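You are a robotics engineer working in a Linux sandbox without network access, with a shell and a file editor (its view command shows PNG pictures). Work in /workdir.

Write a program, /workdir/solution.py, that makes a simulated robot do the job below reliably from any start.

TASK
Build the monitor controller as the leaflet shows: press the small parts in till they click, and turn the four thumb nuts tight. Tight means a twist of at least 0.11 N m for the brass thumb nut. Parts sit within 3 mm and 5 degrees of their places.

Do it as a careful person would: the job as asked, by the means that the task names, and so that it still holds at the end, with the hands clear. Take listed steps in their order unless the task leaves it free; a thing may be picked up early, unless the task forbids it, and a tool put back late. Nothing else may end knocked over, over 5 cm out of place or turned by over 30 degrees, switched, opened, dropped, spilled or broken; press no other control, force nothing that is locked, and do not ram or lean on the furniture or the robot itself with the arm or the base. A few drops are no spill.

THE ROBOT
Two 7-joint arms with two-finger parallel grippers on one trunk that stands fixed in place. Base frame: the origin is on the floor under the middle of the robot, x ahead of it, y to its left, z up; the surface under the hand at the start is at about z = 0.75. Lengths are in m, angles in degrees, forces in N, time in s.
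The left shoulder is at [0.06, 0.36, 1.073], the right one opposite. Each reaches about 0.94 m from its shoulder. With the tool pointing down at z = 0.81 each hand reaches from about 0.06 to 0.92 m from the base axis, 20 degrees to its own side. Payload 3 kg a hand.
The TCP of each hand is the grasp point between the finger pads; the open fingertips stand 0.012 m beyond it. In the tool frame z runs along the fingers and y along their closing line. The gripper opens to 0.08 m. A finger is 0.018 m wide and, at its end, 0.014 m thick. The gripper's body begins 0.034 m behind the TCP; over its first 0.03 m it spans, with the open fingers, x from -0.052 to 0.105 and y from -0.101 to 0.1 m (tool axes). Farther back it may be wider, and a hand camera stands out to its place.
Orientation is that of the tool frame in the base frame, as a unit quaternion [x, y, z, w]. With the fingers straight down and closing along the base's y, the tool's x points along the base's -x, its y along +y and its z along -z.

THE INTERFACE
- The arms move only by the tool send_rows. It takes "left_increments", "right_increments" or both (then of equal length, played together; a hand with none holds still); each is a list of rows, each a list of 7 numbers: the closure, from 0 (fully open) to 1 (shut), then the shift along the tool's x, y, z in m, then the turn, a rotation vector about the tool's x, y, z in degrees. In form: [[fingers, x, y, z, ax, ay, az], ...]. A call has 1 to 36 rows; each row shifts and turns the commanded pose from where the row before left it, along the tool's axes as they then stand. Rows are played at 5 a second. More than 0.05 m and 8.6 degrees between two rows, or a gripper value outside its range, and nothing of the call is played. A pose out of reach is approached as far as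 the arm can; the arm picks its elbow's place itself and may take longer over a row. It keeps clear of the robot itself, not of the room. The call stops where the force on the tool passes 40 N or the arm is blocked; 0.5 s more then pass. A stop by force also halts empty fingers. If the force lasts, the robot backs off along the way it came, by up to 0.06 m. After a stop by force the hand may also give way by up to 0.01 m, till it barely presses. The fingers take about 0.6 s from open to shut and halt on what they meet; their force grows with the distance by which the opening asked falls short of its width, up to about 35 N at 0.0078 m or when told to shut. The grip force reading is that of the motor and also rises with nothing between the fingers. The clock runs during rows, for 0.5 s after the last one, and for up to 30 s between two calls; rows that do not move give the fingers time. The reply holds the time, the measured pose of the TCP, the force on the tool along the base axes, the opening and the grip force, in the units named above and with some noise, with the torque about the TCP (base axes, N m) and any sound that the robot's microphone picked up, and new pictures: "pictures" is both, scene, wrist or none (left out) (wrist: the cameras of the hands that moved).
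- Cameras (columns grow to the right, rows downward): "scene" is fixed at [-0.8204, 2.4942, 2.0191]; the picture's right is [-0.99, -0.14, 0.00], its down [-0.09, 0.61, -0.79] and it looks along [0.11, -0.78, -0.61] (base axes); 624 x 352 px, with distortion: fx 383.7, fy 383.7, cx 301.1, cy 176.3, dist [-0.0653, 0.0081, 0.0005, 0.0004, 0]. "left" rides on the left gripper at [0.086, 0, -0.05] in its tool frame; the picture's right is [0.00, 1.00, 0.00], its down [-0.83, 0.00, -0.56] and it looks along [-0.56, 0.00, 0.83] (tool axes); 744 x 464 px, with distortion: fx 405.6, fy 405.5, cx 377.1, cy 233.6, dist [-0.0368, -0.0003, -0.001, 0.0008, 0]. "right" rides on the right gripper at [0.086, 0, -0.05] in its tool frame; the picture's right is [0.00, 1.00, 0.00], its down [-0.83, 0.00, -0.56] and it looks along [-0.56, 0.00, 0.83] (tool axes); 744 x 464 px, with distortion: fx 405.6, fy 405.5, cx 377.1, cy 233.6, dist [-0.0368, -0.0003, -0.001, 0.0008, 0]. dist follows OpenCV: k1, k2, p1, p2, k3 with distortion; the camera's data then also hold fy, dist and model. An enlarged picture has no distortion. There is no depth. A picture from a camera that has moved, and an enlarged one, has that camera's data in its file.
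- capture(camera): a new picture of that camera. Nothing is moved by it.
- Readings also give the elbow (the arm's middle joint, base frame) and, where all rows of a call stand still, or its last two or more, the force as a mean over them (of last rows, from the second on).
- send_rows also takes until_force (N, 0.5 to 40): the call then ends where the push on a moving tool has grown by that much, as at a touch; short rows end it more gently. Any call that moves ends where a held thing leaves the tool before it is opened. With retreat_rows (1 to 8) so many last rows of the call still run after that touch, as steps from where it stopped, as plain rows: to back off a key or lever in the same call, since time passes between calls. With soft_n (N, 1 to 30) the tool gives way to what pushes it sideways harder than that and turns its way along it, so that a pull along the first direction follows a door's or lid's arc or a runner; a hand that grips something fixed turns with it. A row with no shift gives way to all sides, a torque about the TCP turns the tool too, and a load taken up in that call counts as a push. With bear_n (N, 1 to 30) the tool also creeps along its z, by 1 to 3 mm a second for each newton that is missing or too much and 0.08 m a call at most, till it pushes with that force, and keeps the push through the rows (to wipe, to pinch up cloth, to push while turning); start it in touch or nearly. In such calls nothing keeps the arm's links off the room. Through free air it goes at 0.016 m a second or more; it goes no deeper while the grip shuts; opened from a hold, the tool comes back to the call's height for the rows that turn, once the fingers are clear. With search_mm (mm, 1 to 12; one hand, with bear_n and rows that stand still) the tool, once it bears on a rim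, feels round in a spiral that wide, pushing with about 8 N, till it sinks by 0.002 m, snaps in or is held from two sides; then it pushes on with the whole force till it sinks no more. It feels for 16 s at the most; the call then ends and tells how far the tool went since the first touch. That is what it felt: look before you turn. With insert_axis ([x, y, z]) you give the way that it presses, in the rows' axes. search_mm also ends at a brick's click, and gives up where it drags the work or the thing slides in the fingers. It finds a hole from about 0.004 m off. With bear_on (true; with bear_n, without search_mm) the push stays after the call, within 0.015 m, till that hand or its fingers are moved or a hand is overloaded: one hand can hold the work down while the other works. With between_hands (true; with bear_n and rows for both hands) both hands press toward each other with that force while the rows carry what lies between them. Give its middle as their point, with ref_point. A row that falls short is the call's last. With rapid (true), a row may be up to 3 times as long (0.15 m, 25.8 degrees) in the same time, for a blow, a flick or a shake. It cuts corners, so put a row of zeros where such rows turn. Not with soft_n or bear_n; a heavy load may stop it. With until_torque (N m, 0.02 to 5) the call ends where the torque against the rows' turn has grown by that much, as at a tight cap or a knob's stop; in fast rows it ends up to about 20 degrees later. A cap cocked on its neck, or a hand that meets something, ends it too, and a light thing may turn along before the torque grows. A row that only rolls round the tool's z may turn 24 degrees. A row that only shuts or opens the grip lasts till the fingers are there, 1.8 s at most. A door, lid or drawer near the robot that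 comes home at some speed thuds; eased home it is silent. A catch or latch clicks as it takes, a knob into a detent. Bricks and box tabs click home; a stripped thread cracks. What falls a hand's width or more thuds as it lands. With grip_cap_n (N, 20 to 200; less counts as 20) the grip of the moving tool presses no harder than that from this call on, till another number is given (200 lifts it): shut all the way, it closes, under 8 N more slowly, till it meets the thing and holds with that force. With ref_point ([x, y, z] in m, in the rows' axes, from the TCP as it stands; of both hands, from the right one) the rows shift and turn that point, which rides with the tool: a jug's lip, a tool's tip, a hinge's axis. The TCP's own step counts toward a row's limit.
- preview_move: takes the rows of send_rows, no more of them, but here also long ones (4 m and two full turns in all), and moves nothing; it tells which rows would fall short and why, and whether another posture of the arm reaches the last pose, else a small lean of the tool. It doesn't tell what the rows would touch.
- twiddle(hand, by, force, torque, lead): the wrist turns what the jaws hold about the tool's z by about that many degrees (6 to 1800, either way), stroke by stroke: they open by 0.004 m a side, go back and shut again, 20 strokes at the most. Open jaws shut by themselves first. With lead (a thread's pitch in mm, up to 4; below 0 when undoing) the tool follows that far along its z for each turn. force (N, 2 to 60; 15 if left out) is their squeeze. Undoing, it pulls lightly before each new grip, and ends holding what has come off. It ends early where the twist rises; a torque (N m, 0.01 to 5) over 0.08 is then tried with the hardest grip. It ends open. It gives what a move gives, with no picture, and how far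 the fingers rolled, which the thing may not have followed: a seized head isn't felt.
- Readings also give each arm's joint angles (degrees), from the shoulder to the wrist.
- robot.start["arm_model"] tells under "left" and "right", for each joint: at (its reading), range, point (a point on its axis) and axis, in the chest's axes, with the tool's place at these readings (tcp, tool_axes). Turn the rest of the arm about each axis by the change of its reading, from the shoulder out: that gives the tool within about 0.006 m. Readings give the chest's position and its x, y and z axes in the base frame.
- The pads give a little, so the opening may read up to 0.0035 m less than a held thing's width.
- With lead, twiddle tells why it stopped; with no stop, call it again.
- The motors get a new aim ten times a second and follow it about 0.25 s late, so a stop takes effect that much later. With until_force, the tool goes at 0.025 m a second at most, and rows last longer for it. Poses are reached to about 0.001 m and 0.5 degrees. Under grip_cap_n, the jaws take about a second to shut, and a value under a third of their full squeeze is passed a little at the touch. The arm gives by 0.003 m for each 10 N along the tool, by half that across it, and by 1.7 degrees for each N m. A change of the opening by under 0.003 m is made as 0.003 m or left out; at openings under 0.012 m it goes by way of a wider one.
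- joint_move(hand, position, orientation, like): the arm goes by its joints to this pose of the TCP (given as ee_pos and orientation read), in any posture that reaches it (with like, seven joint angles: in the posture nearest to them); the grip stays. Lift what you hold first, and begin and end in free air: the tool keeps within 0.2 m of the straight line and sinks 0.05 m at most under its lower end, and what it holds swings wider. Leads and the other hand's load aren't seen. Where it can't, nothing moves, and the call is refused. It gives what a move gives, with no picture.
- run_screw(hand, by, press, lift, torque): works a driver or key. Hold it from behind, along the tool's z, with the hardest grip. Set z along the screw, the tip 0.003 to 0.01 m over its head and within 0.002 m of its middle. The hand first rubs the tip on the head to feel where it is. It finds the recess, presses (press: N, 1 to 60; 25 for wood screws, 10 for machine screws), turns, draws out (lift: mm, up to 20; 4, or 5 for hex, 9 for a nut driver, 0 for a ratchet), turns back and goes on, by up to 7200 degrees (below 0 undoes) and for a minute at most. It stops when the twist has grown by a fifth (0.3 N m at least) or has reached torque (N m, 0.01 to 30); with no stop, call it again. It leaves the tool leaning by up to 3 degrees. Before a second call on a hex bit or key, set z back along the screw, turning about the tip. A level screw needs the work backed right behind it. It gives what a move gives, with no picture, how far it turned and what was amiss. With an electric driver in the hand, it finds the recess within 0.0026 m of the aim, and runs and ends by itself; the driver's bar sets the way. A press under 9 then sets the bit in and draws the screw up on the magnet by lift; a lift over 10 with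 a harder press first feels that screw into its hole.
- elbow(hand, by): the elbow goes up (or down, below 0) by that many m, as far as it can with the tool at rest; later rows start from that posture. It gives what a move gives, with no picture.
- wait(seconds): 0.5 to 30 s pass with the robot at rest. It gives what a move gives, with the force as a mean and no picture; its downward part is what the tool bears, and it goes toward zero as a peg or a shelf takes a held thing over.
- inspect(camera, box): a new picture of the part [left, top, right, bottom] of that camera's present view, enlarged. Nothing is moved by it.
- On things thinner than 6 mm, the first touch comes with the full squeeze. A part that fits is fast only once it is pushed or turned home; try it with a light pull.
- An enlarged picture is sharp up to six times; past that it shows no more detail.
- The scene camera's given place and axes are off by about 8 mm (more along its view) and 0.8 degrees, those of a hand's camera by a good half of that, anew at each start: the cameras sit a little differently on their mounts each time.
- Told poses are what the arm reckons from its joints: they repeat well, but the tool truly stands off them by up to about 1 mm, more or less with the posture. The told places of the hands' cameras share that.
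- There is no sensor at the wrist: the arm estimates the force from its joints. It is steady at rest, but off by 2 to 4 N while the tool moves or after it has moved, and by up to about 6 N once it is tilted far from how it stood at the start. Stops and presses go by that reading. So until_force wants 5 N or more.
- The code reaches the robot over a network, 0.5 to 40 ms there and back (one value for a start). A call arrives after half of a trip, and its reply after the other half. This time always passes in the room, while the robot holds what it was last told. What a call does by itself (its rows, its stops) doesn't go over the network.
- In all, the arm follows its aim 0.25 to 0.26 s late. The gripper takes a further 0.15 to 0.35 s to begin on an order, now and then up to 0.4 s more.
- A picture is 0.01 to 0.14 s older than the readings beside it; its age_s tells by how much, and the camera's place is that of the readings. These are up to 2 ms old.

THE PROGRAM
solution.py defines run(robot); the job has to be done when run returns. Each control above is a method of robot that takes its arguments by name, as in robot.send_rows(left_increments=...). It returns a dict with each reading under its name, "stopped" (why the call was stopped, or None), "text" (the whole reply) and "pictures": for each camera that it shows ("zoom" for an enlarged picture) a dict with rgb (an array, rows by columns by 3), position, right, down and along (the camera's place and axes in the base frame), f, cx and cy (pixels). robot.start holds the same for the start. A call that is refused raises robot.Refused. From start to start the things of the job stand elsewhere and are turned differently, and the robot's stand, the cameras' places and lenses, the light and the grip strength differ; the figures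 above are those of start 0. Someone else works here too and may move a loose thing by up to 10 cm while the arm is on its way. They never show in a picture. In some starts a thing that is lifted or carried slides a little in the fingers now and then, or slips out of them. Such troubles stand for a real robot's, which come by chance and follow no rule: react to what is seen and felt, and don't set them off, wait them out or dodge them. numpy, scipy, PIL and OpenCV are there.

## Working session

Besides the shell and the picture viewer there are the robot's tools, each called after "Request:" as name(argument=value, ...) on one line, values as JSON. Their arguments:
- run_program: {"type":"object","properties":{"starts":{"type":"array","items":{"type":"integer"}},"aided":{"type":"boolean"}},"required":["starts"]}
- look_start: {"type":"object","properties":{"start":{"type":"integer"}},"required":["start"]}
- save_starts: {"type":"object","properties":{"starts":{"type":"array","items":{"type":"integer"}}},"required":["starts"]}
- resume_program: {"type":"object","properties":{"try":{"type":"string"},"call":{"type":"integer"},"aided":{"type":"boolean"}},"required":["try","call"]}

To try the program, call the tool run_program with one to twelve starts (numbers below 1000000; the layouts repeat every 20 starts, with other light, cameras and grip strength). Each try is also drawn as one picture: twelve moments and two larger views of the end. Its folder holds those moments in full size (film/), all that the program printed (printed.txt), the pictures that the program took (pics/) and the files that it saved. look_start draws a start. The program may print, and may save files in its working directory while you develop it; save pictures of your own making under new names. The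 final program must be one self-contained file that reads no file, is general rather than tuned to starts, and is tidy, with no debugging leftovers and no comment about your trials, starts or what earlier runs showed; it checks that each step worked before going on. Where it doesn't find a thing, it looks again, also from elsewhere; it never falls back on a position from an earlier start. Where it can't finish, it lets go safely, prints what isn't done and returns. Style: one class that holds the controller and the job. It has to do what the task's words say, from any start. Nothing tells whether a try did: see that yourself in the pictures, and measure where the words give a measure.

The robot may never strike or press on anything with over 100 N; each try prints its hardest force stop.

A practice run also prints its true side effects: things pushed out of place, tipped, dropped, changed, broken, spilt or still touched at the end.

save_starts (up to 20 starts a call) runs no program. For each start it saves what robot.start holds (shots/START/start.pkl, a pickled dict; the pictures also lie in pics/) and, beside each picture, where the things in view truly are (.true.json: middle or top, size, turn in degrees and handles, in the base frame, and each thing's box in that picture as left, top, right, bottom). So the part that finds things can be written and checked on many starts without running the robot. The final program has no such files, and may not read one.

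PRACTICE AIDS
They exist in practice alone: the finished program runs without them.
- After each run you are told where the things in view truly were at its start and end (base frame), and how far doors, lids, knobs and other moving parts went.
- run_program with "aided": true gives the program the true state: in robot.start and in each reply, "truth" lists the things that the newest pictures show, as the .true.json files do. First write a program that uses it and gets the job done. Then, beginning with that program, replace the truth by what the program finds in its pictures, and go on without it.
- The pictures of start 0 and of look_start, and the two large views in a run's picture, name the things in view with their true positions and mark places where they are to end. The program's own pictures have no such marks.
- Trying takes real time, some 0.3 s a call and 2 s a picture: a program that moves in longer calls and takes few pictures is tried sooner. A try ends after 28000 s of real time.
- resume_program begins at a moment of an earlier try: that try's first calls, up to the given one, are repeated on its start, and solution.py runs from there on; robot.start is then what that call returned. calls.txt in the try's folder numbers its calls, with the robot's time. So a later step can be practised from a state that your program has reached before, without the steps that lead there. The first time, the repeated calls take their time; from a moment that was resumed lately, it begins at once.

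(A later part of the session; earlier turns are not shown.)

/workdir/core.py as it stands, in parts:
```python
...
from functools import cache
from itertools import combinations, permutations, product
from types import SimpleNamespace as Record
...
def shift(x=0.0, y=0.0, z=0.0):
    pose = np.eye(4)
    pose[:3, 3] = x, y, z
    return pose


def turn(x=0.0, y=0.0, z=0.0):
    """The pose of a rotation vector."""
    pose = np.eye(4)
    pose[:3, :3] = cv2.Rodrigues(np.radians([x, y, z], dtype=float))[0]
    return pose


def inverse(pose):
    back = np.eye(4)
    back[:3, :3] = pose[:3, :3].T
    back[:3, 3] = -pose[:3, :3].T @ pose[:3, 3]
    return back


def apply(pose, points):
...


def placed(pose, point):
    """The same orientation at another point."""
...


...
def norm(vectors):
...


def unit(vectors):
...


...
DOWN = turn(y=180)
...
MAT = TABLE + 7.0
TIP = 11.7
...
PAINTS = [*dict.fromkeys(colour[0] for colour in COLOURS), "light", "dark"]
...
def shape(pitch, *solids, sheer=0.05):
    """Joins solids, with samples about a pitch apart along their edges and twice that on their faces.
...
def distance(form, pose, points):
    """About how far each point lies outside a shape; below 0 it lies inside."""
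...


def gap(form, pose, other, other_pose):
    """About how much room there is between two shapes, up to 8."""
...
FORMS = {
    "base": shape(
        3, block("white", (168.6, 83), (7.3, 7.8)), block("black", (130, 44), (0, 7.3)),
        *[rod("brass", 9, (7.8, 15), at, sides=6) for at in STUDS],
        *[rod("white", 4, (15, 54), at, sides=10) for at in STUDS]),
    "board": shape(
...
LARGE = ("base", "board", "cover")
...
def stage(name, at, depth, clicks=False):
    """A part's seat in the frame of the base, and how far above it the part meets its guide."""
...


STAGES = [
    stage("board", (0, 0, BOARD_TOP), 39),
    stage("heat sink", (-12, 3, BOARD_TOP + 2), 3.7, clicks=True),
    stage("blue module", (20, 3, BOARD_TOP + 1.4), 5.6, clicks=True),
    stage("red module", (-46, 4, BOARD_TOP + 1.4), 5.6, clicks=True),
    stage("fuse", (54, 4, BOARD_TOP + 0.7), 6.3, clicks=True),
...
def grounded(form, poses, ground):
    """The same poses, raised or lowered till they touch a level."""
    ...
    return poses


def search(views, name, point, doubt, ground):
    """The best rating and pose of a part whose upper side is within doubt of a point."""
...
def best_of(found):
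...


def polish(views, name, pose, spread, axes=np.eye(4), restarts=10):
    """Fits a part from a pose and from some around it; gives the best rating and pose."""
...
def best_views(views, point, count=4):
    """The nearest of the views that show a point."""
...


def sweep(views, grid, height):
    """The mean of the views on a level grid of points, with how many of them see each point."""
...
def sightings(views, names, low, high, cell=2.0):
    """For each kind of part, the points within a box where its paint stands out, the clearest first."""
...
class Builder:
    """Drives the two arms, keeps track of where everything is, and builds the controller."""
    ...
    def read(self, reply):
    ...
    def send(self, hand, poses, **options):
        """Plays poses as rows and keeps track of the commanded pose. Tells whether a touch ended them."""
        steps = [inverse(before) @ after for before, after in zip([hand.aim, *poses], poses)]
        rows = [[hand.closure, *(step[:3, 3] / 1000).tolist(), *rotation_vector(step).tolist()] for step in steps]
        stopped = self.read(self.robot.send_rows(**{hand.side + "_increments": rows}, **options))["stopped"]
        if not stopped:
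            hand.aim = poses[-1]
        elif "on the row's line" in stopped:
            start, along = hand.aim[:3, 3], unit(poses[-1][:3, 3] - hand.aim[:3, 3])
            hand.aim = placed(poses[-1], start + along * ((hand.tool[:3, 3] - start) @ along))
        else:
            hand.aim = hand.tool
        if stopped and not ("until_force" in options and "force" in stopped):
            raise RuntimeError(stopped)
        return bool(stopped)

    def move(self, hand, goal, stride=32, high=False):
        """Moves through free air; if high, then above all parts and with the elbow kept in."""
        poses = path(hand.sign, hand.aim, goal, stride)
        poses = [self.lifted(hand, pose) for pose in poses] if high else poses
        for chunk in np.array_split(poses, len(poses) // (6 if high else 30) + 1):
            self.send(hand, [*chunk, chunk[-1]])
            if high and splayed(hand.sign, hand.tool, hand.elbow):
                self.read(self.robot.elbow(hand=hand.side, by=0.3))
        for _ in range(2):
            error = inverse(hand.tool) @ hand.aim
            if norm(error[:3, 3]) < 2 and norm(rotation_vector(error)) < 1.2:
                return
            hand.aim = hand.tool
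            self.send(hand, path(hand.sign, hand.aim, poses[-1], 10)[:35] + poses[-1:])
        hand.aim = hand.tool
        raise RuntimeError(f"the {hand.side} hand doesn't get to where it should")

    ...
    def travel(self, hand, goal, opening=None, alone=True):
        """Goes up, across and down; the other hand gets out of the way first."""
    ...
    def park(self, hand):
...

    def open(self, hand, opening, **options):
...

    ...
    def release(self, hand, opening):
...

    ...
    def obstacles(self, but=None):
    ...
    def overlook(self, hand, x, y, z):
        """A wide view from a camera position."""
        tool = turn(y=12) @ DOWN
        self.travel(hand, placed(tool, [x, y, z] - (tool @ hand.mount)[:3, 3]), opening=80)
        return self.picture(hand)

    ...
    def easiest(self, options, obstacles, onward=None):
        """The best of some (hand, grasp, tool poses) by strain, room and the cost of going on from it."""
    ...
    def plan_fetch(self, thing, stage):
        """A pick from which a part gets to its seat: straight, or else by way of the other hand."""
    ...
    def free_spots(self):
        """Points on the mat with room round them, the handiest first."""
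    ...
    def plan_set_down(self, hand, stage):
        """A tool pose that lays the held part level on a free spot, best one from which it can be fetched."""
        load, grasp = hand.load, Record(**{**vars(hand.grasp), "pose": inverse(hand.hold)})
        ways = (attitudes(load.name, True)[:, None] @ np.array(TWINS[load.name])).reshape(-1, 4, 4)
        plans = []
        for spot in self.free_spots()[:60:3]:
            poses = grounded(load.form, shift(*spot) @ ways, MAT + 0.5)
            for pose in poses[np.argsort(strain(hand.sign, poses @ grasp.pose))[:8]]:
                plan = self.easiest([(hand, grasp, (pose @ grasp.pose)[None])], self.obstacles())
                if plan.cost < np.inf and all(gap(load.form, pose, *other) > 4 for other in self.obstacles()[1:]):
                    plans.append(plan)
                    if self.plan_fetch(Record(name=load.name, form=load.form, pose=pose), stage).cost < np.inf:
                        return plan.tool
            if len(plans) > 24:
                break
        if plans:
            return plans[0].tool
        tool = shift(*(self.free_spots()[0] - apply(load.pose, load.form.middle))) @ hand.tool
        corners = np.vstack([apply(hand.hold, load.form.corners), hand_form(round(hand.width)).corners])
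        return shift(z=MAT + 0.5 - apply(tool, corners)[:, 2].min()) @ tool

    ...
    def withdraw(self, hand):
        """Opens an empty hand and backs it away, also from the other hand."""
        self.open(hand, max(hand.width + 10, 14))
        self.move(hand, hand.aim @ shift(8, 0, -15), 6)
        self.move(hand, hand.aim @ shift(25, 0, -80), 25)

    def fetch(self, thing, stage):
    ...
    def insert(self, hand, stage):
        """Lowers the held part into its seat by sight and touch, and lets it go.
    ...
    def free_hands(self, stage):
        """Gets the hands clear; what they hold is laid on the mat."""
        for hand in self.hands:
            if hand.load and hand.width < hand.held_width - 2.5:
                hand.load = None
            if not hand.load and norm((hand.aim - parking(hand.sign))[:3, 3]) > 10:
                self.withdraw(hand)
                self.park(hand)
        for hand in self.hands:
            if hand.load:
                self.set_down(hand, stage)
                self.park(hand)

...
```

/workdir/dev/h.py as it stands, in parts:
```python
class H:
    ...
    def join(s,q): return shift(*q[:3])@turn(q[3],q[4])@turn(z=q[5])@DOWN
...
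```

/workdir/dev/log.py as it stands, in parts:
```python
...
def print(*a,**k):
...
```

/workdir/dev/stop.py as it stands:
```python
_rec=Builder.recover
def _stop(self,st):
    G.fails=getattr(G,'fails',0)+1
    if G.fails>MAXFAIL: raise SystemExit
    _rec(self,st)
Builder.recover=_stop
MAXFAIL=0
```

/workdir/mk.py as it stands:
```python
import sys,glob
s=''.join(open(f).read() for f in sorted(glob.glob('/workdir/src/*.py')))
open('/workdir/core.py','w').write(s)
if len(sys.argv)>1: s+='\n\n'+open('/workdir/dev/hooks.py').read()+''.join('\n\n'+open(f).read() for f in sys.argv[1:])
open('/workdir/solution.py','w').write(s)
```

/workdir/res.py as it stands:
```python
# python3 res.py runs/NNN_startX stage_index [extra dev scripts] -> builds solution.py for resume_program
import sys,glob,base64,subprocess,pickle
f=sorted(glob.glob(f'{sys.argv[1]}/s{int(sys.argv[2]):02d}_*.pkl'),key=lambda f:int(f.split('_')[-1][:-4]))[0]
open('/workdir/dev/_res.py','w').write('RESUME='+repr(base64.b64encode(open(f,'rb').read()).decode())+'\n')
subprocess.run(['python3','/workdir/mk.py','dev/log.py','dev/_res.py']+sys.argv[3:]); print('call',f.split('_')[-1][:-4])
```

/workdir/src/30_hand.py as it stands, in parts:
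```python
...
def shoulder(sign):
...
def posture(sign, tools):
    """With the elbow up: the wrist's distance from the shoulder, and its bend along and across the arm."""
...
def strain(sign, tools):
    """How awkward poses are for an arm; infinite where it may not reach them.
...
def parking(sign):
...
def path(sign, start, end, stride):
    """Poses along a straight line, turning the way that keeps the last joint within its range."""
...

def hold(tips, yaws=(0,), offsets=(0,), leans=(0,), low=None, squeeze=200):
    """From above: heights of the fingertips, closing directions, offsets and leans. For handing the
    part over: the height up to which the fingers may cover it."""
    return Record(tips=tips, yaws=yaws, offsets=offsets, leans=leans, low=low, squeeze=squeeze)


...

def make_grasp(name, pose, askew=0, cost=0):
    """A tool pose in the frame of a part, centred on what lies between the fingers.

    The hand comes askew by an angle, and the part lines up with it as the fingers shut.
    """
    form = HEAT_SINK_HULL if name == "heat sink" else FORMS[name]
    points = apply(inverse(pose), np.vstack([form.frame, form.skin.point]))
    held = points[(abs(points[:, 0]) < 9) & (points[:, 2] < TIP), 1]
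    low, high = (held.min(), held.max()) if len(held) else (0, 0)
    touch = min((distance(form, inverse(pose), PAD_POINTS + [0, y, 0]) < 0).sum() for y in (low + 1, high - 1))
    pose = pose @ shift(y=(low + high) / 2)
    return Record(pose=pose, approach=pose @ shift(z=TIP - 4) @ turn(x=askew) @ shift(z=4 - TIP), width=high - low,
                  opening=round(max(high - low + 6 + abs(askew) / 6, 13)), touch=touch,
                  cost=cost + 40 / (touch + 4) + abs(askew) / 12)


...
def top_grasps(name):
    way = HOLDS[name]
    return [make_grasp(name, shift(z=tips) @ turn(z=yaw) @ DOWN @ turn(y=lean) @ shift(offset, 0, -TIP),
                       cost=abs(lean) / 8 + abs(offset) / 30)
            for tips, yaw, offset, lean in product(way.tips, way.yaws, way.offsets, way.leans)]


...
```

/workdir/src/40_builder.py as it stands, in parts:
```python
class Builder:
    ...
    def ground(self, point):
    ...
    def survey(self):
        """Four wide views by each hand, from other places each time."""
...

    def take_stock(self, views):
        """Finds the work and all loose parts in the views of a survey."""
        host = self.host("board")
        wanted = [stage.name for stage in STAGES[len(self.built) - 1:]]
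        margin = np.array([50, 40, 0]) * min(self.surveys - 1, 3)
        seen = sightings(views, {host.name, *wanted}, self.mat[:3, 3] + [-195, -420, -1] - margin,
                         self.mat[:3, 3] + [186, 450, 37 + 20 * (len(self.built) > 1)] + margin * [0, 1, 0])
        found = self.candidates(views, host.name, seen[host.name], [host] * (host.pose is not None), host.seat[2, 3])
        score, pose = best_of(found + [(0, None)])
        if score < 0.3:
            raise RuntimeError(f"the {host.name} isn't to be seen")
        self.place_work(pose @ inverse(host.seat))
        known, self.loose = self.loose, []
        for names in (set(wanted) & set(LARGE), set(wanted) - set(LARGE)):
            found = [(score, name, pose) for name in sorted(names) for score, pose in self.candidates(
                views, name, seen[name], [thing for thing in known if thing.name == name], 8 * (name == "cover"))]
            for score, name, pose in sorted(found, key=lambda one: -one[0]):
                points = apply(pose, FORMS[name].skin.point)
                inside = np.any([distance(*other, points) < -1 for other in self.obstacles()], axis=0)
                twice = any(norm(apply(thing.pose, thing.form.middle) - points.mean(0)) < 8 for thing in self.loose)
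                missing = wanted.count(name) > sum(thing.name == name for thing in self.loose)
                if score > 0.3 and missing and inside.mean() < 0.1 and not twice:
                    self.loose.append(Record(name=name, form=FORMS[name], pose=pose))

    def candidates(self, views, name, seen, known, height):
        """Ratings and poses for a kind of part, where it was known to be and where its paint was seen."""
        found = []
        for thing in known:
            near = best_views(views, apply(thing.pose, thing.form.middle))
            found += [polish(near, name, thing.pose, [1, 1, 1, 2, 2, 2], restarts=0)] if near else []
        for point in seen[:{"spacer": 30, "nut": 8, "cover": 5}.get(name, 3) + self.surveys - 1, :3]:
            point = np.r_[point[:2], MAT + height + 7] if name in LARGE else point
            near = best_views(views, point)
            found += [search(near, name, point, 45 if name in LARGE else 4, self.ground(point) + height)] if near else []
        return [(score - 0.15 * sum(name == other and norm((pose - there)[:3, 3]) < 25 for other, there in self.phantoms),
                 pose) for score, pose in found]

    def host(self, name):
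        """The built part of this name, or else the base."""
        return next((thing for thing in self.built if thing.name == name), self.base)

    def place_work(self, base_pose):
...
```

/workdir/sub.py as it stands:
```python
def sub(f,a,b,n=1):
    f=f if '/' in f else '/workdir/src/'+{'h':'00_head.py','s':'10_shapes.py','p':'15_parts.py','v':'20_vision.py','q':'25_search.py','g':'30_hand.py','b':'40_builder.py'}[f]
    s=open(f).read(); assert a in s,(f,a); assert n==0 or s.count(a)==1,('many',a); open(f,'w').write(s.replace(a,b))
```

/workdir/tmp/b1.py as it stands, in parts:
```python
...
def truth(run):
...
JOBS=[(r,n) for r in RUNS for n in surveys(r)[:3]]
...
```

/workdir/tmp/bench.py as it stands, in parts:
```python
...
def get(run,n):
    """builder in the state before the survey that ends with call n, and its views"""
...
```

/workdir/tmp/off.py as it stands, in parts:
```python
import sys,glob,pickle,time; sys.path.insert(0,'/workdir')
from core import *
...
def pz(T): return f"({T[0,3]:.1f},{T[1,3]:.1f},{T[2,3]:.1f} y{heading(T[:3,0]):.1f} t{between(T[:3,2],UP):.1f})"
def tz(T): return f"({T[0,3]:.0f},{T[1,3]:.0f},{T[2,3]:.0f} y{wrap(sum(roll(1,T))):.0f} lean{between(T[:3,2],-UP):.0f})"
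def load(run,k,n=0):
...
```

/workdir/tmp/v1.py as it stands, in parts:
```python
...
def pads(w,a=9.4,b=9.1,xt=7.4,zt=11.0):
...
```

```bash
cd /workdir && cp -r src src_045 && cat > tmp/p1.py <<'EOF'
import sys; sys.path.insert(0,'/workdir')
from sub import sub
# reach clamp, tolerant withdraw
sub('b','''    def move(self, hand, goal, stride=32, high=False):
''','''    def move(self, hand, goal, stride=32, high=False, exact=True):
''')
sub('b','''        hand.aim = hand.tool
        raise RuntimeError(f"the {hand.side} hand doesn't get to where it should")
''','''        hand.aim = hand.tool
        if exact:
            raise RuntimeError(f"the {hand.side} hand doesn't get to where it should")
''')
sub('b','''        """A wide view from a camera position."""
        tool = turn(y=12) @ DOWN
        self.travel(hand, placed(tool, [x, y, z] - (tool @ hand.mount)[:3, 3]), opening=80)
''','''        """A wide view from a camera position, or from as near to it as the arm reaches."""
        tool = turn(y=12) @ DOWN
        tool = placed(tool, [x, y, z] - (tool @ hand.mount)[:3, 3])
        while posture(hand.sign, tool)[0] > 680:
            tool = shift(*10 * unit(shoulder(hand.sign) - tool[:3, 3]) * [1, 1, 0]) @ tool
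        self.travel(hand, tool, opening=80)
''')
sub('b','''        self.move(hand, hand.aim @ shift(8, 0, -15), 6)
        self.move(hand, hand.aim @ shift(25, 0, -80), 25)
''','''        self.move(hand, hand.aim @ shift(8, 0, -15), 6, exact=False)
        self.move(hand, hand.aim @ shift(25, 0, -80), 25, exact=False)
''')
sub('b','''            if hand.load and hand.width < hand.held_width - 2.5:
                hand.load = None
            if not hand.load and norm((hand.aim - parking(hand.sign))[:3, 3]) > 10:
                self.withdraw(hand)
                self.park(hand)
''','''            if hand.load and hand.width < hand.held_width - 2.5:
                self.release(hand, hand.grasp.opening)
            if not hand.load:
                if hand.tool[2, 3] < MAT + 200:
                    self.withdraw(hand)
                self.park(hand)
''')
# set down: best total cost
sub('b','''        plans = []
        for spot in self.free_spots()[:60:3]:
            poses = grounded(load.form, shift(*spot) @ ways, MAT + 0.5)
            for pose in poses[np.argsort(strain(hand.sign, poses @ grasp.pose))[:8]]:
                plan = self.easiest([(hand, grasp, (pose @ grasp.pose)[None])], self.obstacles())
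                if plan.cost < np.inf and all(gap(load.form, pose, *other) > 4 for other in self.obstacles()[1:]):
                    plans.append(plan)
                    if self.plan_fetch(Record(name=load.name, form=load.form, pose=pose), stage).cost < np.inf:
                        return plan.tool
            if len(plans) > 24:
                break
        if plans:
            return plans[0].tool
''','''        plans = []
        for spot in self.free_spots()[:90:3]:
            poses = grounded(load.form, shift(*spot) @ ways, MAT + 0.5)
            for pose in poses[np.argsort(strain(hand.sign, poses @ grasp.pose))[:14]]:
                plan = self.easiest([(hand, grasp, (pose @ grasp.pose)[None])], self.obstacles())
                if plan.cost < np.inf and all(gap(load.form, pose, *other) > 4 for other in self.obstacles()[1:]):
                    plan.cost += min(self.plan_fetch(Record(name=load.name, form=load.form, pose=pose), stage).cost, 50)
                    plans.append(plan)
            if plans and min(plan.cost for plan in plans) < 9 + len(plans) / 2:
                break
        if plans:
            return min(plans, key=lambda plan: plan.cost).tool
''')
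# holds
s=open('/workdir/src/30_hand.py').read()
a=s.index('def hold('); b=s.index('def make_grasp')
s=s[:a]+'''def hold(spots, yaws=(0,), leans=(0,), rolls=(0,), low=None, squeeze=200):
    """From above: spots (x, z) for the fingertips, closing directions, and leans along and across
    the pads. For handing the part over: the height up to which the fingers may cover it."""
    return Record(spots=list(spots), yaws=yaws, leans=leans, rolls=rolls, low=low, squeeze=squeeze)


HOLDS = {
    "base": hold([(-63, 30), (63, 30)], squeeze=20),
    "board": hold([*product((0, -8, 8, -18, 18, -30, 30), (-4.5, -3.5, -2.6)), (-26, 6.2)], (0, 180), squeeze=20),
    "heat sink": hold([(0, 7.5), (0, 11.5)], (0, 90), leans=(0, -12, 12), low=6),
    "red module": hold([(0, 14.5)], (0, 180), low=13),
    "blue module": hold([(0, 14.5)], (0, 180), low=13),
    "fuse": hold(product((0, -5.5, 5.5), [11.8]), low=10.3),
    "jumper": hold([(0, 17.5)], low=14.5),
    "spacer": hold([(0, 16), (0, 20)], leans=(0, -15, 15, -30, 30), low=14, squeeze=25),
    "cover": hold(product((0, -8, 8), (-2.5, -0.2)), rolls=range(-16, 17, 4), squeeze=20),
    "nut": hold([(0, 5.6)], low=4.2, squeeze=20),
}


'''+s[b:]
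open('/workdir/src/30_hand.py','w').write(s)
sub('g','''    way = HOLDS[name]
    return [make_grasp(name, shift(z=tips) @ turn(z=yaw) @ DOWN @ turn(y=lean) @ shift(offset, 0, -TIP),
                       cost=abs(lean) / 8 + abs(offset) / 30)
            for tips, yaw, offset, lean in product(way.tips, way.yaws, way.offsets, way.leans)]
''','''    way, half_width = HOLDS[name], FORMS[name].size[1] / 2
    return [make_grasp(name, shift(x, np.sign(rolled) * half_width, z) @ turn(z=yaw) @ turn(x=rolled) @ DOWN
                       @ turn(y=lean) @ shift(z=-TIP), cost=abs(lean) / 8 + abs(rolled) / 2 + abs(x) / 30)
            for (x, z), yaw, lean, rolled in product(way.spots, way.yaws, way.leans, way.rolls)]
''')
EOF
python3 tmp/p1.py && python3 mk.py && cd tmp && cat > e3.py <<'EOF'
from off import *
from d import why
for g in top_grasps('cover')[:18]: print(g.pose[:3,3].round(1),round(g.width,1),g.touch,round(g.cost,1),[apply(inverse(g.pose),[0,y,0]).round(1)[2] for y in(-29,29)])
for g in top_grasps('board')[:3]+top_grasps('board')[-2:]: print(g.pose[:3,3].round(1),round(g.width,1),g.touch,round(g.cost,1))
for run in ('045_start0','045_start3','045_start8','045_start5','045_start6','045_start9','045_start4'):
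    b=load(run,1); th=[t for t in b.loose if t.name=='board'][0]
    p=b.plan_fetch(th,STAGES[0]); print(run,pz(th.pose),p.cost,(p.hand.side,tz(p.tool),p.grasp.pose[:3,3].round(1)) if p.cost<np.inf else '')
EOF
python3 e3.py
```

```text
[-0.  -0.   1.4] 56.6 0 18.0 [np.float64(9.3), np.float64(-6.7)]
[-0.   0.4  3.2] 57.4 36 7.0 [np.float64(9.3), np.float64(-2.8)]
[-0.   0.5  5.2] 57.9 36 5.0 [np.float64(9.2), np.float64(1.2)]
[-0.   0.4  7.2] 58.1 0 12.0 [np.float64(9.2), np.float64(5.2)]
[-0.   0.   9.2] 58.0 36 1.0 [np.float64(9.2), np.float64(9.2)]
[-0.  -0.4  7.2] 58.1 0 12.0 [np.float64(5.2), np.float64(9.2)]
[-0.  -0.5  5.2] 57.9 36 5.0 [np.float64(1.2), np.float64(9.2)]
[-0.  -0.4  3.2] 57.4 36 7.0 [np.float64(-2.8), np.float64(9.3)]
[-0.   0.   1.4] 56.6 0 18.0 [np.float64(-6.7), np.float64(9.3)]
[-0.   0.6  3.5] 56.6 12 10.5 [np.float64(11.5), np.float64(-4.5)]
[-0.   0.8  5.4] 57.4 36 7.0 [np.float64(11.5), np.float64(-0.6)]
[-0.   0.8  7.4] 57.9 12 6.5 [np.float64(11.5), np.float64(3.4)]
[-0.   0.6  9.5] 58.1 24 3.4 [np.float64(11.5), np.float64(7.5)]
[-0.   0.  11.5] 58.0 36 1.0 [np.float64(11.5), np.float64(11.5)]
[-0.  -0.6  9.5] 58.1 24 3.4 [np.float64(7.5), np.float64(11.5)]
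[-0.  -0.8  7.4] 57.9 12 6.5 [np.float64(3.4), np.float64(11.5)]
[-0.  -0.8  5.4] 57.4 36 7.0 [np.float64(-0.6), np.float64(11.5)]
[-0.  -0.6  3.5] 56.6 12 10.5 [np.float64(-4.5), np.float64(11.5)]
[-0.  -0.   7.2] 57.7 12 2.5
[ 0.  -0.   7.2] 57.7 12 2.5
[-0.  -0.   8.2] 57.7 12 2.5
[-26.  -23.5  17.9] 10.7 72 1.4
[-26.  -23.5  17.9] 10.7 72 1.4
045_start0 (428.3,183.4,763.3 y174.9 t9.9) 3.6916203227903663 ('left', '(456,207,778 y-5 lean10)', array([-26. , -23.5,  17.9]))
045_start3 (535.2,331.0,764.9 y-17.1 t13.6) 3.6355927198278635 ('left', '(502,313,777 y-17 lean14)', array([-26. , -23.5,  17.9]))
045_start8 (416.4,184.4,765.6 y135.9 t0.2) 3.0493757946294706 ('left', '(451,183,783 y-44 lean0)', array([-26. , -23.5,  17.9]))
045_start5 (513.7,260.9,765.8 y-90.3 t0.9) 3.006397712660352 ('left', '(490,287,784 y-90 lean1)', array([-26. , -23.5,  17.9]))
045_start6 (514.0,310.3,766.0 y-89.9 t0.3) 2.887850191643792 ('left', '(490,336,784 y-90 lean0)', array([-26. , -23.5,  17.9]))
045_start9 (571.8,30.2,757.7 y-71.8 t0.4) 2.815131935608477 ('left', '(541,48,776 y-72 lean0)', array([-26. , -23.5,  17.9]))
045_start4 (564.1,35.6,758.6 y-68.0 t0.1) 2.8285319011362198 ('right', '(533,51,776 y112 lean0)', array([-26. , -23.5,  17.9]))
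```

```bash
cd /workdir && for r in 0 3 8; do echo == $r; grep -E "board|!!" runs/045_start$r/log.txt | grep -v stock | cut -c1-150 | head -8; done; ls runs/045_start0 | head -30 | tr '\n' ' '
```

```text
== 0
  34 ===== board 1 sim 38.9 real 280
  48 study board 0.6 (427.5,183.3,765.9 y175.2 t11.4) moved [-0.1, 0.0, 0.2] [-0.0, 0.0, -0.0] truth[0.5, -0.4, -1.1] y175.0 t11
  48 !! Trouble with the board: there is no way to grasp the board
  75 ===== board 1 sim 116.4 real 433
  90 study board 0.63 (427.8,183.0,765.6 y175.1 t11.3) moved [-0.0, 0.0, 0.1] [-0.0, 0.0, -0.0] truth[0.2, -0.0, -0.9] y175.0 t11
  90 !! Trouble with the board: there is no way to grasp the board
 118 ===== board 1 sim 195.9 real 589
 134 study board 0.62 (427.4,183.2,765.9 y175.2 t11.5) moved [-0.0, 0.0, 0.1] [-0.0, -0.0, 0.0] truth[0.6, -0.2, -1.2] y175.0 t11
== 3
  32 ===== board 1 sim 36.5 real 279
  47 study board 0.66 (534.8,331.2,766.0 y-17.1 t13.8) moved [-0.0, 0.0, 0.1] [0.0, 0.0, -0.0] truth[-0.4, 0.0, -0.3] y-17.0 t14
  47 !! Trouble with the board: there is no way to grasp the board
  71 !! Trouble with the board: the right hand doesn't get to where it should
  76 !! Trouble with the board: the right hand doesn't get to where it should
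  81 !! Trouble with the board: the right hand doesn't get to where it should
  86 !! Trouble with the board: the right hand doesn't get to where it should
  91 !! Trouble with the board: the right hand doesn't get to where it should
== 8
  34 ===== board 1 sim 39.5 real 290
  48 study board 0.66 (415.8,184.3,766.9 y135.9 t0.0) moved [-0.0, 0.0, 0.1] [0.0, 0.0, 0.0] truth[0.2, -0.3, -0.3] y136.0 t0
  48 take board left (416,184,774 y-44 lean0) cost 5.1 touch 12 room 2.6
  53 take board 0.68 (415.5,184.3,766.8 y135.8 t0.1) moved [-0.3, 0.0, -0.2] [0.1, 0.1, -0.1] truth[0.5, -0.3, -0.2] y136.0 t0
  58 sight_load board 0.64 (415.0,184.6,791.4 y135.8 t0.1) moved [-0.0, -0.1, 0.3] [0.0, -0.2, -0.2] truth[-0.0, -0.6, 0.2] y136.0 t0
  63 sight_load board 0.67 (500.5,-62.5,847.3 y91.7 t1.0) moved [-0.1, -0.0, 0.1] [0.0, -0.1, -0.0] truth[0.6, -0.6, 0.3] y92.0 t1
  65 !! Trouble with the board: stopped in row 4 (left hand): the held thing left the tool; the commanded pose is now the measured one
  94 ===== board 1 sim 141.5 real 491
calls.txt film film.png log.txt o0034_stock0.jpg o0034_stock4.jpg o0039_sight_work_base.jpg o0048_study_board.jpg o0075_stock0.jpg o0075_stock4.jpg o0080_sight_work_base.jpg o0090_study_board.jpg o0118_stock0.jpg o0118_stock4.jpg o0124_sight_work_base.jpg o0134_study_board.jpg o0162_stock0.jpg o0162_stock4.jpg o0170_sight_work_base.jpg o0180_study_board.jpg o0206_stock0.jpg o0206_stock4.jpg o0211_sight_work_base.jpg o0220_study_board.jpg o0247_stock0.jpg o0247_stock4.jpg o0252_sight_work_base.jpg o0261_study_board.jpg o0291_stock0.jpg o0291_stock4.jpg 
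```

View /workdir/runs/045_start0/o0048_study_board.jpg

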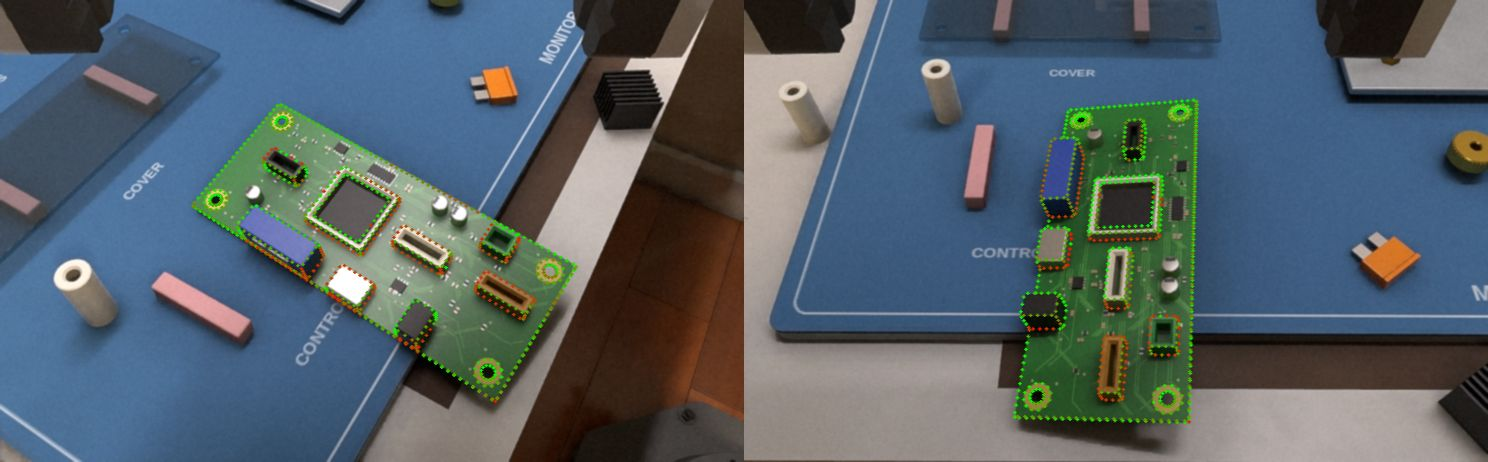

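```bash
cd /workdir && cat > dev/upto.py <<'EOF'
_inst=Builder.install
def _upto(self,st):
    if len(self.built)>UPTO: raise SystemExit
    _inst(self,st)
Builder.install=_upto
EOF
echo 'UPTO=1' > dev/_u.py && python3 res.py runs/045_start0 1 dev/stop.py dev/upto.py dev/_u.py
```

```text
call 34
```

Request:
resume_program(try="045_start0", call=34, aided=true)

```text
start 0: the program ran to its end; ended at 93 s after 45 calls; force stops 0; side effects: none; picture: runs/046_start0/film.png
truly, at the start (base frame, m): steel controller base middle [0.551, -0.01, 0.784], turned -90.0 degrees; green controller board middle [0.428, 0.184, 0.77], turned 175.0 degrees; white spacer middle [0.646, -0.075, 0.771], turned 124.0 degrees; clear cover middle [0.57, 0.205, 0.767], turned -90.0 degrees; red firmware module middle [0.64, -0.268, 0.76], turned 104.0 degrees; yellow voltage jumper middle [0.658, -0.171, 0.761], turned 18.0 degrees; brass thumb nut middle [0.675, -0.294, 0.763], turned -65.0 degrees; brass thumb nut middle [0.589, -0.294, 0.763], turned 171.0 degrees; yellow cloth middle [0.804, 0.422, 0.772], its own corners [[0.694, 0.391, 0.751], [0.817, 0.386, 0.751], [0.848, 0.503, 0.751], [0.775, 0.368, 0.772]], 18% lying open; leaflet middle [0.838, -0.005, 0.883], turned -90.0 degrees; blue kit board middle [0.551, -0.01, 0.758], turned -90.0 degrees
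truly, at the end (base frame, m): steel controller base middle [0.551, -0.01, 0.784], turned -90.0 degrees; green controller board middle [0.551, -0.01, 0.779], turned 90.0 degrees; white spacer middle [0.431, -0.073, 0.771], turned -123.0 degrees; white spacer middle [0.646, -0.075, 0.771], turned 124.0 degrees; clear cover middle [0.57, 0.205, 0.767], turned -90.0 degrees; red firmware module middle [0.64, -0.268, 0.76], turned 104.0 degrees; blue audio module middle [0.491, -0.193, 0.76], turned 151.0 degrees; yellow voltage jumper middle [0.658, -0.171, 0.761], turned 18.0 degrees; brass thumb nut middle [0.471, 0.032, 0.763], turned -164.0 degrees; brass thumb nut middle [0.675, -0.294, 0.763], turned -65.0 degrees; brass thumb nut middle [0.589, -0.294, 0.763], turned 171.0 degrees; brass thumb nut middle [0.42, -0.181, 0.763], turned 18.0 degrees; blue kit board middle [0.551, -0.01, 0.758], turned -90.0 degrees; leaflet middle [0.838, -0.005, 0.883], turned -90.0 degrees
  79 END built 1 of 15 sim 92.8 real 71
```

```bash
cd /workdir && cut -c1-170 runs/046_start0/log.txt; ls runs/046_start0/*.jpg
```

```text
  34 ===== board 1 sim 0 real 25
  39 sight_work base 0.68 (551.3,-9.6,757.1 y90.0 t0.2) moved [0.2, 0.2, 0.1] [-0.0, 0.0, -0.0] truth[-0.3, -0.4, -0.1] y-90.0 t0
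  48 study board 0.65 (427.6,183.3,765.1 y175.2 t11.4) moved [-0.0, 0.0, 0.1] [-0.0, 0.0, -0.0] truth[0.4, -0.4, -0.4] y175.0 t11
  48 take board left (455,208,778 y-5 lean11) cost 3.7 touch 72 room 6.9
  52 take board 0.68 (427.4,183.2,765.0 y175.2 t11.4) moved [-0.1, -0.1, -0.1] [-0.0, 0.0, -0.0] truth[0.5, -0.3, -0.3] y175.0 t11
  55   held 10.5 of 10.7 miss [-0.2, 0.0, -0.0]
  57 sight_load board 0.65 (427.1,183.0,789.4 y175.0 t11.4) moved [-0.1, 0.1, 0.5] [-0.1, -0.1, -0.0] truth[-0.1, -0.0, 0.3] y175.0 t11
  57 insert left width 10.5
  63 sight_load board 0.7 (485.7,-9.8,847.1 y90.2 t0.1) moved [-0.1, -0.1, 0.2] [0.1, -0.1, -0.0] truth[-0.7, -0.2, 0.5] y90.0 t0
  64 sight_work base 0.69 (550.8,-9.0,757.1 y90.4 t0.2) moved [-0.5, 0.6, -0.0] [-0.0, 0.0, 0.4] truth[0.2, -0.9, -0.1] y-90.0 t0
  68 sight_load board 0.75 (550.5,-9.0,822.3 y90.2 t0.0) moved [-0.1, -0.0, 0.2] [-0.0, -0.1, 0.0] truth[-0.5, -0.0, 0.3] y90.0 t0
  69 sight_work base 0.68 (551.2,-9.1,757.1 y90.3 t0.2) moved [0.4, -0.1, -0.0] [0.0, -0.0, -0.1] truth[-0.2, -0.8, -0.1] y-90.0 t0
  71 feel insert free left [0.0, 0.0, 1.5] F [-0.3, -1.2, 5.0] h -0.6
  72   in (575,-35,791 y-90 lean0) False
  78 sight_work base 0.7 (551.7,-9.3,757.1 y90.0 t0.2) moved [0.5, -0.2, -0.0] [-0.0, 0.0, -0.4] truth[-0.7, -0.7, -0.1] y-90.0 t0
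  79 confirm board 0.73 (551.4,-9.3,773.5 y90.2 t0.2) moved [-0.2, -0.0, -0.1] [0.1, 0.2, 0.2] truth[-0.4, -0.7, 0.1] y90.0 t0
  79 END built 1 of 15 sim 92.8 real 71
runs/046_start0/o0039_sight_work_base.jpg
runs/046_start0/o0048_study_board.jpg
runs/046_start0/o0052_take_board.jpg
runs/046_start0/o0057_sight_load_board.jpg
runs/046_start0/o0063_sight_load_board.jpg
runs/046_start0/o0064_sight_work_base.jpg
runs/046_start0/o0068_sight_load_board.jpg
runs/046_start0/o0069_sight_work_base.jpg
runs/046_start0/o0078_sight_work_base.jpg
runs/046_start0/o0079_confirm_board.jpg
```

```bash
cd /workdir && cat > tmp/p2.py <<'EOF'
import sys; sys.path.insert(0,'/workdir')
from sub import sub
sub('q','''    """For each kind of part, the points within a box where its paint stands out, the clearest first."""
''','''    """For each kind of part, the points within a box where its paint stands out, the clearest first.

    Wide patches of warm colour are cloth or floor. The clear cover shows as a darker patch of the mat.
    """
''')
sub('q','''        paints = np.dstack([np.clip(paints, 0, 1), paints[..., -1]])

        def blur(paint, width):
            return (cv2.GaussianBlur(paints[..., paint] * trust, (0, 0), width / cell)
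                    / (cv2.GaussianBlur(trust, (0, 0), width / cell) + 1e-3))

        for name in names:
            paint, width = FORMS[name].paint, np.sqrt(np.prod(np.sort(FORMS[name].size)[1:])) / 4
            contrast = blur(paint, width) - blur(paint, 2.5 * width)
            if name == "spacer":
                contrast = np.maximum(contrast, 0.5 * (blur(-1, 1) - blur(-1, 3)) * blur(paint, 4) ** 2)
            maps[name].append(contrast * trust)
''','''        dark, shares = paints[..., -1], dict(zip(PAINTS, np.clip(paints, 0, 1).transpose(2, 0, 1)))

        def blur(share, width, weight=trust):
            return (cv2.GaussianBlur(share * weight, (0, 0), width / cell)
                    / (cv2.GaussianBlur(weight, (0, 0), width / cell) + 1e-3))

        warm = blur(np.max([shares[paint] for paint in ("brass", "orange", "yellow")], axis=0), 20)
        for name in names:
            share, width = shares[PAINTS[FORMS[name].paint]], np.sqrt(np.prod(np.sort(FORMS[name].size)[1:])) / 4
            contrast = blur(share, width) - blur(share, 2.5 * width)
            if name == "spacer":
                contrast = np.maximum(contrast, 0.5 * (blur(dark, 1) - blur(dark, 3)) * blur(share, 4) ** 2)
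            if name == "cover":
                blue = trust * shares["mat"]
                contrast = (blur(dark, width, blue) - blur(dark, 2.5 * width, blue)) * blur(shares["mat"], width)
            maps[name].append((contrast - 2 * np.maximum(warm - 0.2, 0)) * trust)
''')
EOF
python3 tmp/p2.py && python3 mk.py && cd tmp && time python3 b1.py
```

```text
start0 34: board[428, 184]#99 jumper[658, -171]#2(0.53/0.55@[37, -284]) heat sink[365, 55]#2(0.37/0.45@[-113, 190]) blue module[491, -193]#1(0.41/0.48@[-99, 216]) nut[421, -180]#4(0.39/0.56@[39, -284])
start0 75: board[428, 184]#99 jumper[658, -171]#2(0.53/0.55@[37, -284]) heat sink[365, 55]#1(0.40/0.41@[-157, 222]) blue module[491, -193]#1(0.43/0.46@[-91, 214]) nut[421, -180]#5(0.30/0.56@[39, -286])
start0 118: board[428, 184]#99 jumper[658, -171]#1(0.53/0.53@[125, -284]) heat sink[365, 55]#2(0.39/0.49@[-113, 190]) blue module[491, -193]#1(0.40/0.48@[-101, 216]) nut[421, -180]#4(0.38/0.55@[39, -284])
start1 33: spacer[810, 375]#10(0.40/0.70@[-21, -210]) spacer[769, 117]#11(0.39/0.70@[-21, -210]) jumper[769, -125]#5(0.24/0.45@[9, -292]) nut[478, -20]#4(0.35/0.55@[7, -288]) nut[510, -185]#5(0.31/0.55@[7, -288])
start1 111: base[673, 5]#99 spacer[810, 375]#27(0.35/0.73@[-21, -212]) spacer[769, 117]#23(0.37/0.73@[-21, -212]) heat sink[492, 49]#1(0.44/0.52@[13, -42]) jumper[769, -125]#2(0.32/0.49@[5, -288]) nut[478, -20]#4(0.37/0.55@[7, -290]) nut[510, -185]#5(0.31/0.55@[7, -290])
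start1 252: base[673, 5]#99 spacer[810, 375]#19(0.37/0.65@[-19, -210]) spacer[767, 442]#11(0.41/0.65@[-19, -210]) spacer[769, 117]#22(0.37/0.65@[-19, -210]) red module[636, -135]#99 jumper[769, -125]#1(0.38/0.41@[9, -290]) nut[478, -20]#5(0.31/0.52@[123, -174]) nut[578, -145]#4(0.37/0.52@[123, -174])
start2 33: heat sink[637, -113]#1(0.50/0.52@[-147, 180]) blue module[721, -179]#1(0.47/0.48@[-117, 176]) jumper[768, -188]#1(0.41/0.51@[19, -240])
start2 163: base[661, 7]#99 blue module[721, -179]#99 jumper[768, -188]#1(0.41/0.52@[19, -240])
start2 514: base[661, 7]#99 spacer[748, 232]#99 spacer[524, 82]#99 spacer[718, 143]#99
start3 32: blue module[614, -191]#1(0.45/0.48@[-139, 222])
start4 32: spacer[871, 115]#16(0.36/0.86@[19, 392]) heat sink[865, -247]#1(0.46/0.53@[-137, 102])
start4 89: spacer[871, 115]#12(0.40/1.00@[19, 392]) heat sink[865, -247]#1(0.48/0.52@[-137, 102])
start4 166: base[698, -55]#99 spacer[871, 115]#24(0.35/0.72@[-21, -210]) heat sink[865, -247]#1(0.46/0.53@[3, 10])
start5 33: blue module[545, -114]#1(0.39/0.45@[-109, 236])
start6 32: spacer[734, 106]#10(0.40/0.83@[-33, 310]) blue module[584, -152]#1(0.44/0.44@[-107, 246])
start6 687: base[577, 132]#99 nut[417, 38]#99 nut[738, -117]#99 nut[626, -87]#99
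start6 732: base[577, 132]#99 nut[417, 38]#99 nut[738, -117]#99 nut[626, -87]#99
start8 34: spacer[636, 247]#16(0.37/0.73@[-95, -270])
start8 94: base[565, -61]#99 board[416, 184]#99 spacer[636, 247]#10(0.43/0.81@[-95, -206])
start8 140: base[565, -61]#99 board[416, 184]#99 spacer[636, 247]#25(0.37/0.72@[-19, -210])
start9 33: spacer[845, 208]#23(0.34/0.87@[-27, 378]) nut[564, -197]#4(0.39/0.55@[-63, -300])
real	0m27.155s
user	0m49.963s
sys	0m2.001s
```

```bash
cd /workdir/tmp && cat > b2.py <<'EOF'
from bench import *
b,views=get('045_start0',34)
seen=sightings(views,{'board','base','cover'},b.mat[:3,3]+[-195,-420,-1],b.mat[:3,3]+[186,450,37])
for k,v in seen.items(): print(k,v[:4].round(2).tolist())
grid=np.dstack(np.meshgrid(np.arange(400,460,20.),np.arange(160,210,20.)))
p,s=sweep(views,grid,767); print(PAINTS); print(p.reshape(-1,p.shape[-1]).round(1),s)
EOF
python3 b2.py
```

```text
cover [[568.72, 200.16, 763.0, 0.92], [538.72, -271.84, 791.0, 0.32], [504.72, 28.16, 766.5, 0.21], [420.72, 152.16, 791.0, 0.2]]
base [[554.72, 4.16, 756.0, 0.49], [736.72, -209.84, 780.5, 0.36], [736.72, -49.84, 791.0, 0.35], [736.72, -15.84, 791.0, 0.35]]
board [[374.72, 186.16, 759.5, 0.31], [474.72, 176.16, 756.0, 0.3]]
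['mat', 'green', 'brass', 'red', 'blue', 'orange', 'yellow', 'black', 'white', 'pink', 'light', 'dark']
[[0.  0.8 0.  0.  0.  0.  0.  0.  0.3 0.  4.1 0.9]
 [0.  0.9 0.  0.  0.  0.  0.  0.  0.1 0.  5.  0. ]
 [0.  0.3 0.  0.  0.  0.  0.  0.5 0.3 0.  2.3 2.7]
 [0.  0.1 0.  0.  0.  0.  0.  0.  0.8 0.  4.4 0.6]
 [0.  0.6 0.  0.  0.  0.  0.  0.  0.3 0.  4.1 0.9]
 [0.  0.  0.  0.  0.  0.  0.  0.9 0.3 0.  1.  4. ]
 [0.  1.  0.  0.  0.  0.  0.  0.  0.1 0.  3.8 1.2]
 [0.  0.8 0.  0.  0.  0.  0.  0.  0.3 0.  3.7 1.3]
 [0.3 0.1 0.  0.  0.3 0.  0.  0.3 0.2 0.  2.5 2.5]] [[3. 3. 3.]
 [3. 3. 3.]
 [3. 3. 3.]]
```

```bash
cd /workdir && cat > tmp/p3.py <<'EOF'
import sys; sys.path.insert(0,'/workdir')
from sub import sub
s=open('/workdir/src/40_builder.py').read()
a=s.index('    def take_stock('); b=s.index('    def host(')
s=s[:a]+'''    def take_stock(self, views):
        """Finds the work and all loose parts in the views of a survey."""
        host = self.host("board")
        wanted = [stage.name for stage in STAGES[len(self.built) - 1:]]
        margin = np.array([50, 40, 0]) * min(self.surveys - 1, 3)
        seen = sightings(views, {host.name, *wanted}, self.mat[:3, 3] + [-195, -420, -1] - margin,
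                         self.mat[:3, 3] + [186, 450, 37 + 20 * (len(self.built) > 1)] + margin * [0, 1, 0])
        known = self.loose + [host] * (host.pose is not None)
        score, _, pose = best_of([(0, None, None), *self.candidates(views, host.name, seen, known, 1)])
        if score < 0.3:
            raise RuntimeError(f"the {host.name} isn't to be seen")
        self.place_work(pose @ inverse(host.seat))
        self.loose = []
        for names in (set(wanted) & set(LARGE), set(wanted) - set(LARGE)):
            found = [one for name in sorted(names) for one in self.candidates(views, name, seen, known, wanted.count(name))]
            for score, name, pose in sorted(found, key=lambda one: -one[0]):
                missing = wanted.count(name) > sum(thing.name == name for thing in self.loose)
                if score > 0.3 and missing and self.vacant(name, pose):
                    self.loose.append(Record(name=name, form=FORMS[name], pose=pose))

    def vacant(self, name, pose):
        """Whether a part could lie somewhere, for all else that is known."""
        points = apply(pose, FORMS[name].skin.point)
        inside = np.any([distance(*other, points) < -1 for other in self.obstacles()], axis=0)
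        return inside.mean() < 0.1 and not any(
            norm(apply(thing.pose, thing.form.middle) - points.mean(0)) < 8 for thing in self.loose)

    def candidates(self, views, name, seen, known, count):
        """Ratings and poses for a kind of part, till so many are beyond doubt.

        It is sought where it was known to be, and then where its paint was seen.
        """
        form, found, sure = FORMS[name], [], []
        is_host = name == self.host("board").name
        guesses = [thing.pose for thing in known if thing.name == name]
        points = [apply(pose, form.middle) for pose in guesses]
        points += list(seen[name][:{"spacer": 40, "nut": 12}.get(name, 6) + 2 * self.surveys, :3])
        for point, guess in zip_longest(points, guesses):
            near = best_views(views, point)
            if len(sure) >= count or not near or any(norm(point - other) < 12 for other in sure):
                continue
            score, pose = (0, None) if guess is None else polish(near, name, guess, [1, 1, 1, 2, 2, 2], restarts=0)
            if score > 0.3:
                score += 0.08
            elif name not in LARGE:
                score, pose = search(near, name, point, 4, self.ground(point))
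            else:
                heights = [self.host(name).seat[2, 3]] if is_host else [4] if guess is None else [4, 25, 48]
                score, pose = best_of([search(near, name, np.r_[point[:2], MAT + height + 7], 45, MAT + height)
                                       for height in heights])
            score -= 0.15 * sum(name == other and norm((pose - there)[:3, 3]) < 25 for other, there in self.phantoms)
            middle = apply(pose, form.middle)
            if name in ("base", "cover") and self.ground(middle) != MAT or not (is_host or self.vacant(name, pose)):
                continue
            found.append((score, name, pose))
            if score > 0.56 and all(norm(middle - other) > 10 for other in sure):
                sure.append(middle)
        return found

'''+s[b:]
open('/workdir/src/40_builder.py','w').write(s)
sub('h','from itertools import combinations, permutations, product','from itertools import combinations, permutations, product, zip_longest')
EOF
python3 tmp/p3.py && python3 mk.py && cd tmp && cat > b3.py <<'EOF'
from b1 import *
def job(a):
    run,n=a; b,views=get(run,n); T=truth(run); log=[]
    f=b.candidates
    def c(*a):
        r=f(*a); log.extend(r); return r
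    b.candidates=c; t=time.time()
    try: b.take_stock(views)
    except RuntimeError as e: return f'{run} {n} {e}'
    out=[]; lo={}
    for th in [b.host('board')]+b.loose:
        m=apply(th.pose,th.form.middle); sc=max([s for s,nm,p in log if nm==th.name and norm(p[:3,3]-th.pose[:3,3])<3]+[0])
        ok=any(nm==th.name and norm(c[:2]-m[:2])<6 for nm,c in T)
        if not ok and th is not b.host('board'): out.append(f"?{th.name}{m.round().astype(int).tolist()}{sc:.2f}")
        elif sc<0.5: out.append(f"{th.name}{sc:.2f}")
    wanted=[s.name for s in STAGES[len(b.built)-1:]]
    for nm in set(wanted):
        k=wanted.count(nm)-sum(t.name==nm for t in b.loose)
        if k: out.append(f'MISSING {nm}x{k}')
    fa=[(round(s,2),nm) for s,nm,p in log if not any(t.name==nm and norm(apply(t.pose,t.form.middle)-apply(p,t.form.middle))<(40 if nm in LARGE else 12) for t in b.loose+b.built)]
    return f"{run[4:]} {n} {time.time()-t:.0f}s: "+' '.join(out)+' | false '+' '.join(f'{n}{s}' for s,n in sorted(fa)[::-1][:3])
if __name__=='__main__':
    J=[j for j in JOBS if len(sys.argv)<2 or j[0][9:] in sys.argv[1:]]
    with Pool(2) as p:
        for l in p.imap(job,J): print(l,flush=True)
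EOF
time python3 b3.py
```

```text
start0 34 95s: cover0.43 | false spacer0.49 spacer0.48 spacer0.48
start0 75 34s:  | false fuse0.44 fuse0.31 cover0.31
start0 118 20s: cover0.49 | false cover0.33 cover0.27 cover0.22
start1 33 122s: cover0.40 spacer0.48 nut0.47 ?spacer[595, 12, 763]0.47 fuse0.45 jumper0.39 ?heat sink[480, 203, 755]0.32 | false spacer0.46 spacer0.45 spacer0.43
start1 111 97s: cover0.41 nut0.49 jumper0.45 | false spacer0.49 spacer0.47 spacer0.47
start1 252 122s: cover0.40 ?red module[695, -164, 760]0.50 ?fuse[645, 571, 790]0.46 jumper0.45 nut0.45 | false fuse0.43 spacer0.42 fuse0.42
start2 33 63s: cover0.42 ?nut[551, -247, 763]0.69 ?nut[479, -72, 756]0.63 ?fuse[509, -161, 760]0.50 jumper0.49 | false jumper0.4 jumper0.36 jumper0.34
start2 163 42s: ?nut[551, -247, 762]0.70 ?nut[479, -73, 755]0.69 ?blue module[701, -175, 760]0.57 ?fuse[508, -161, 760]0.51 | false fuse0.45 fuse0.44 fuse0.44
start2 514 40s: cover0.45 ?nut[551, -247, 763]0.76 ?spacer[721, 158, 771]0.70 ?nut[479, -72, 756]0.67 | false cover0.36 cover0.32 cover0.25
start3 32 112s: board0.46 cover0.39 ?heat sink[489, -60, 763]0.51 | false spacer0.46 spacer0.46 spacer0.45
start4 32 90s: cover0.46 | false spacer0.53 spacer0.53 spacer0.51
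start4 89 24s:  | false cover0.32 cover0.24 cover0.22
start4 166 82s: cover0.47 | false spacer0.54 spacer0.54 spacer0.54
start5 33 108s: cover0.39 ?fuse[460, -82, 760]0.45 | false spacer0.47 spacer0.44 spacer0.44
start6 32 52s: cover0.43 ?heat sink[455, -20, 765]0.62 | false spacer0.42 cover0.31 cover0.29
start6 687 16s: board0.39 ?nut[709, -70, 764]0.71 | false nut0.1
start6 732 11s: board0.39 ?nut[709, -70, 764]0.68 | false 
Still running in the background as job /tmp/bash_jobs.1000/9b12ab3df417 (pid 6900).
```

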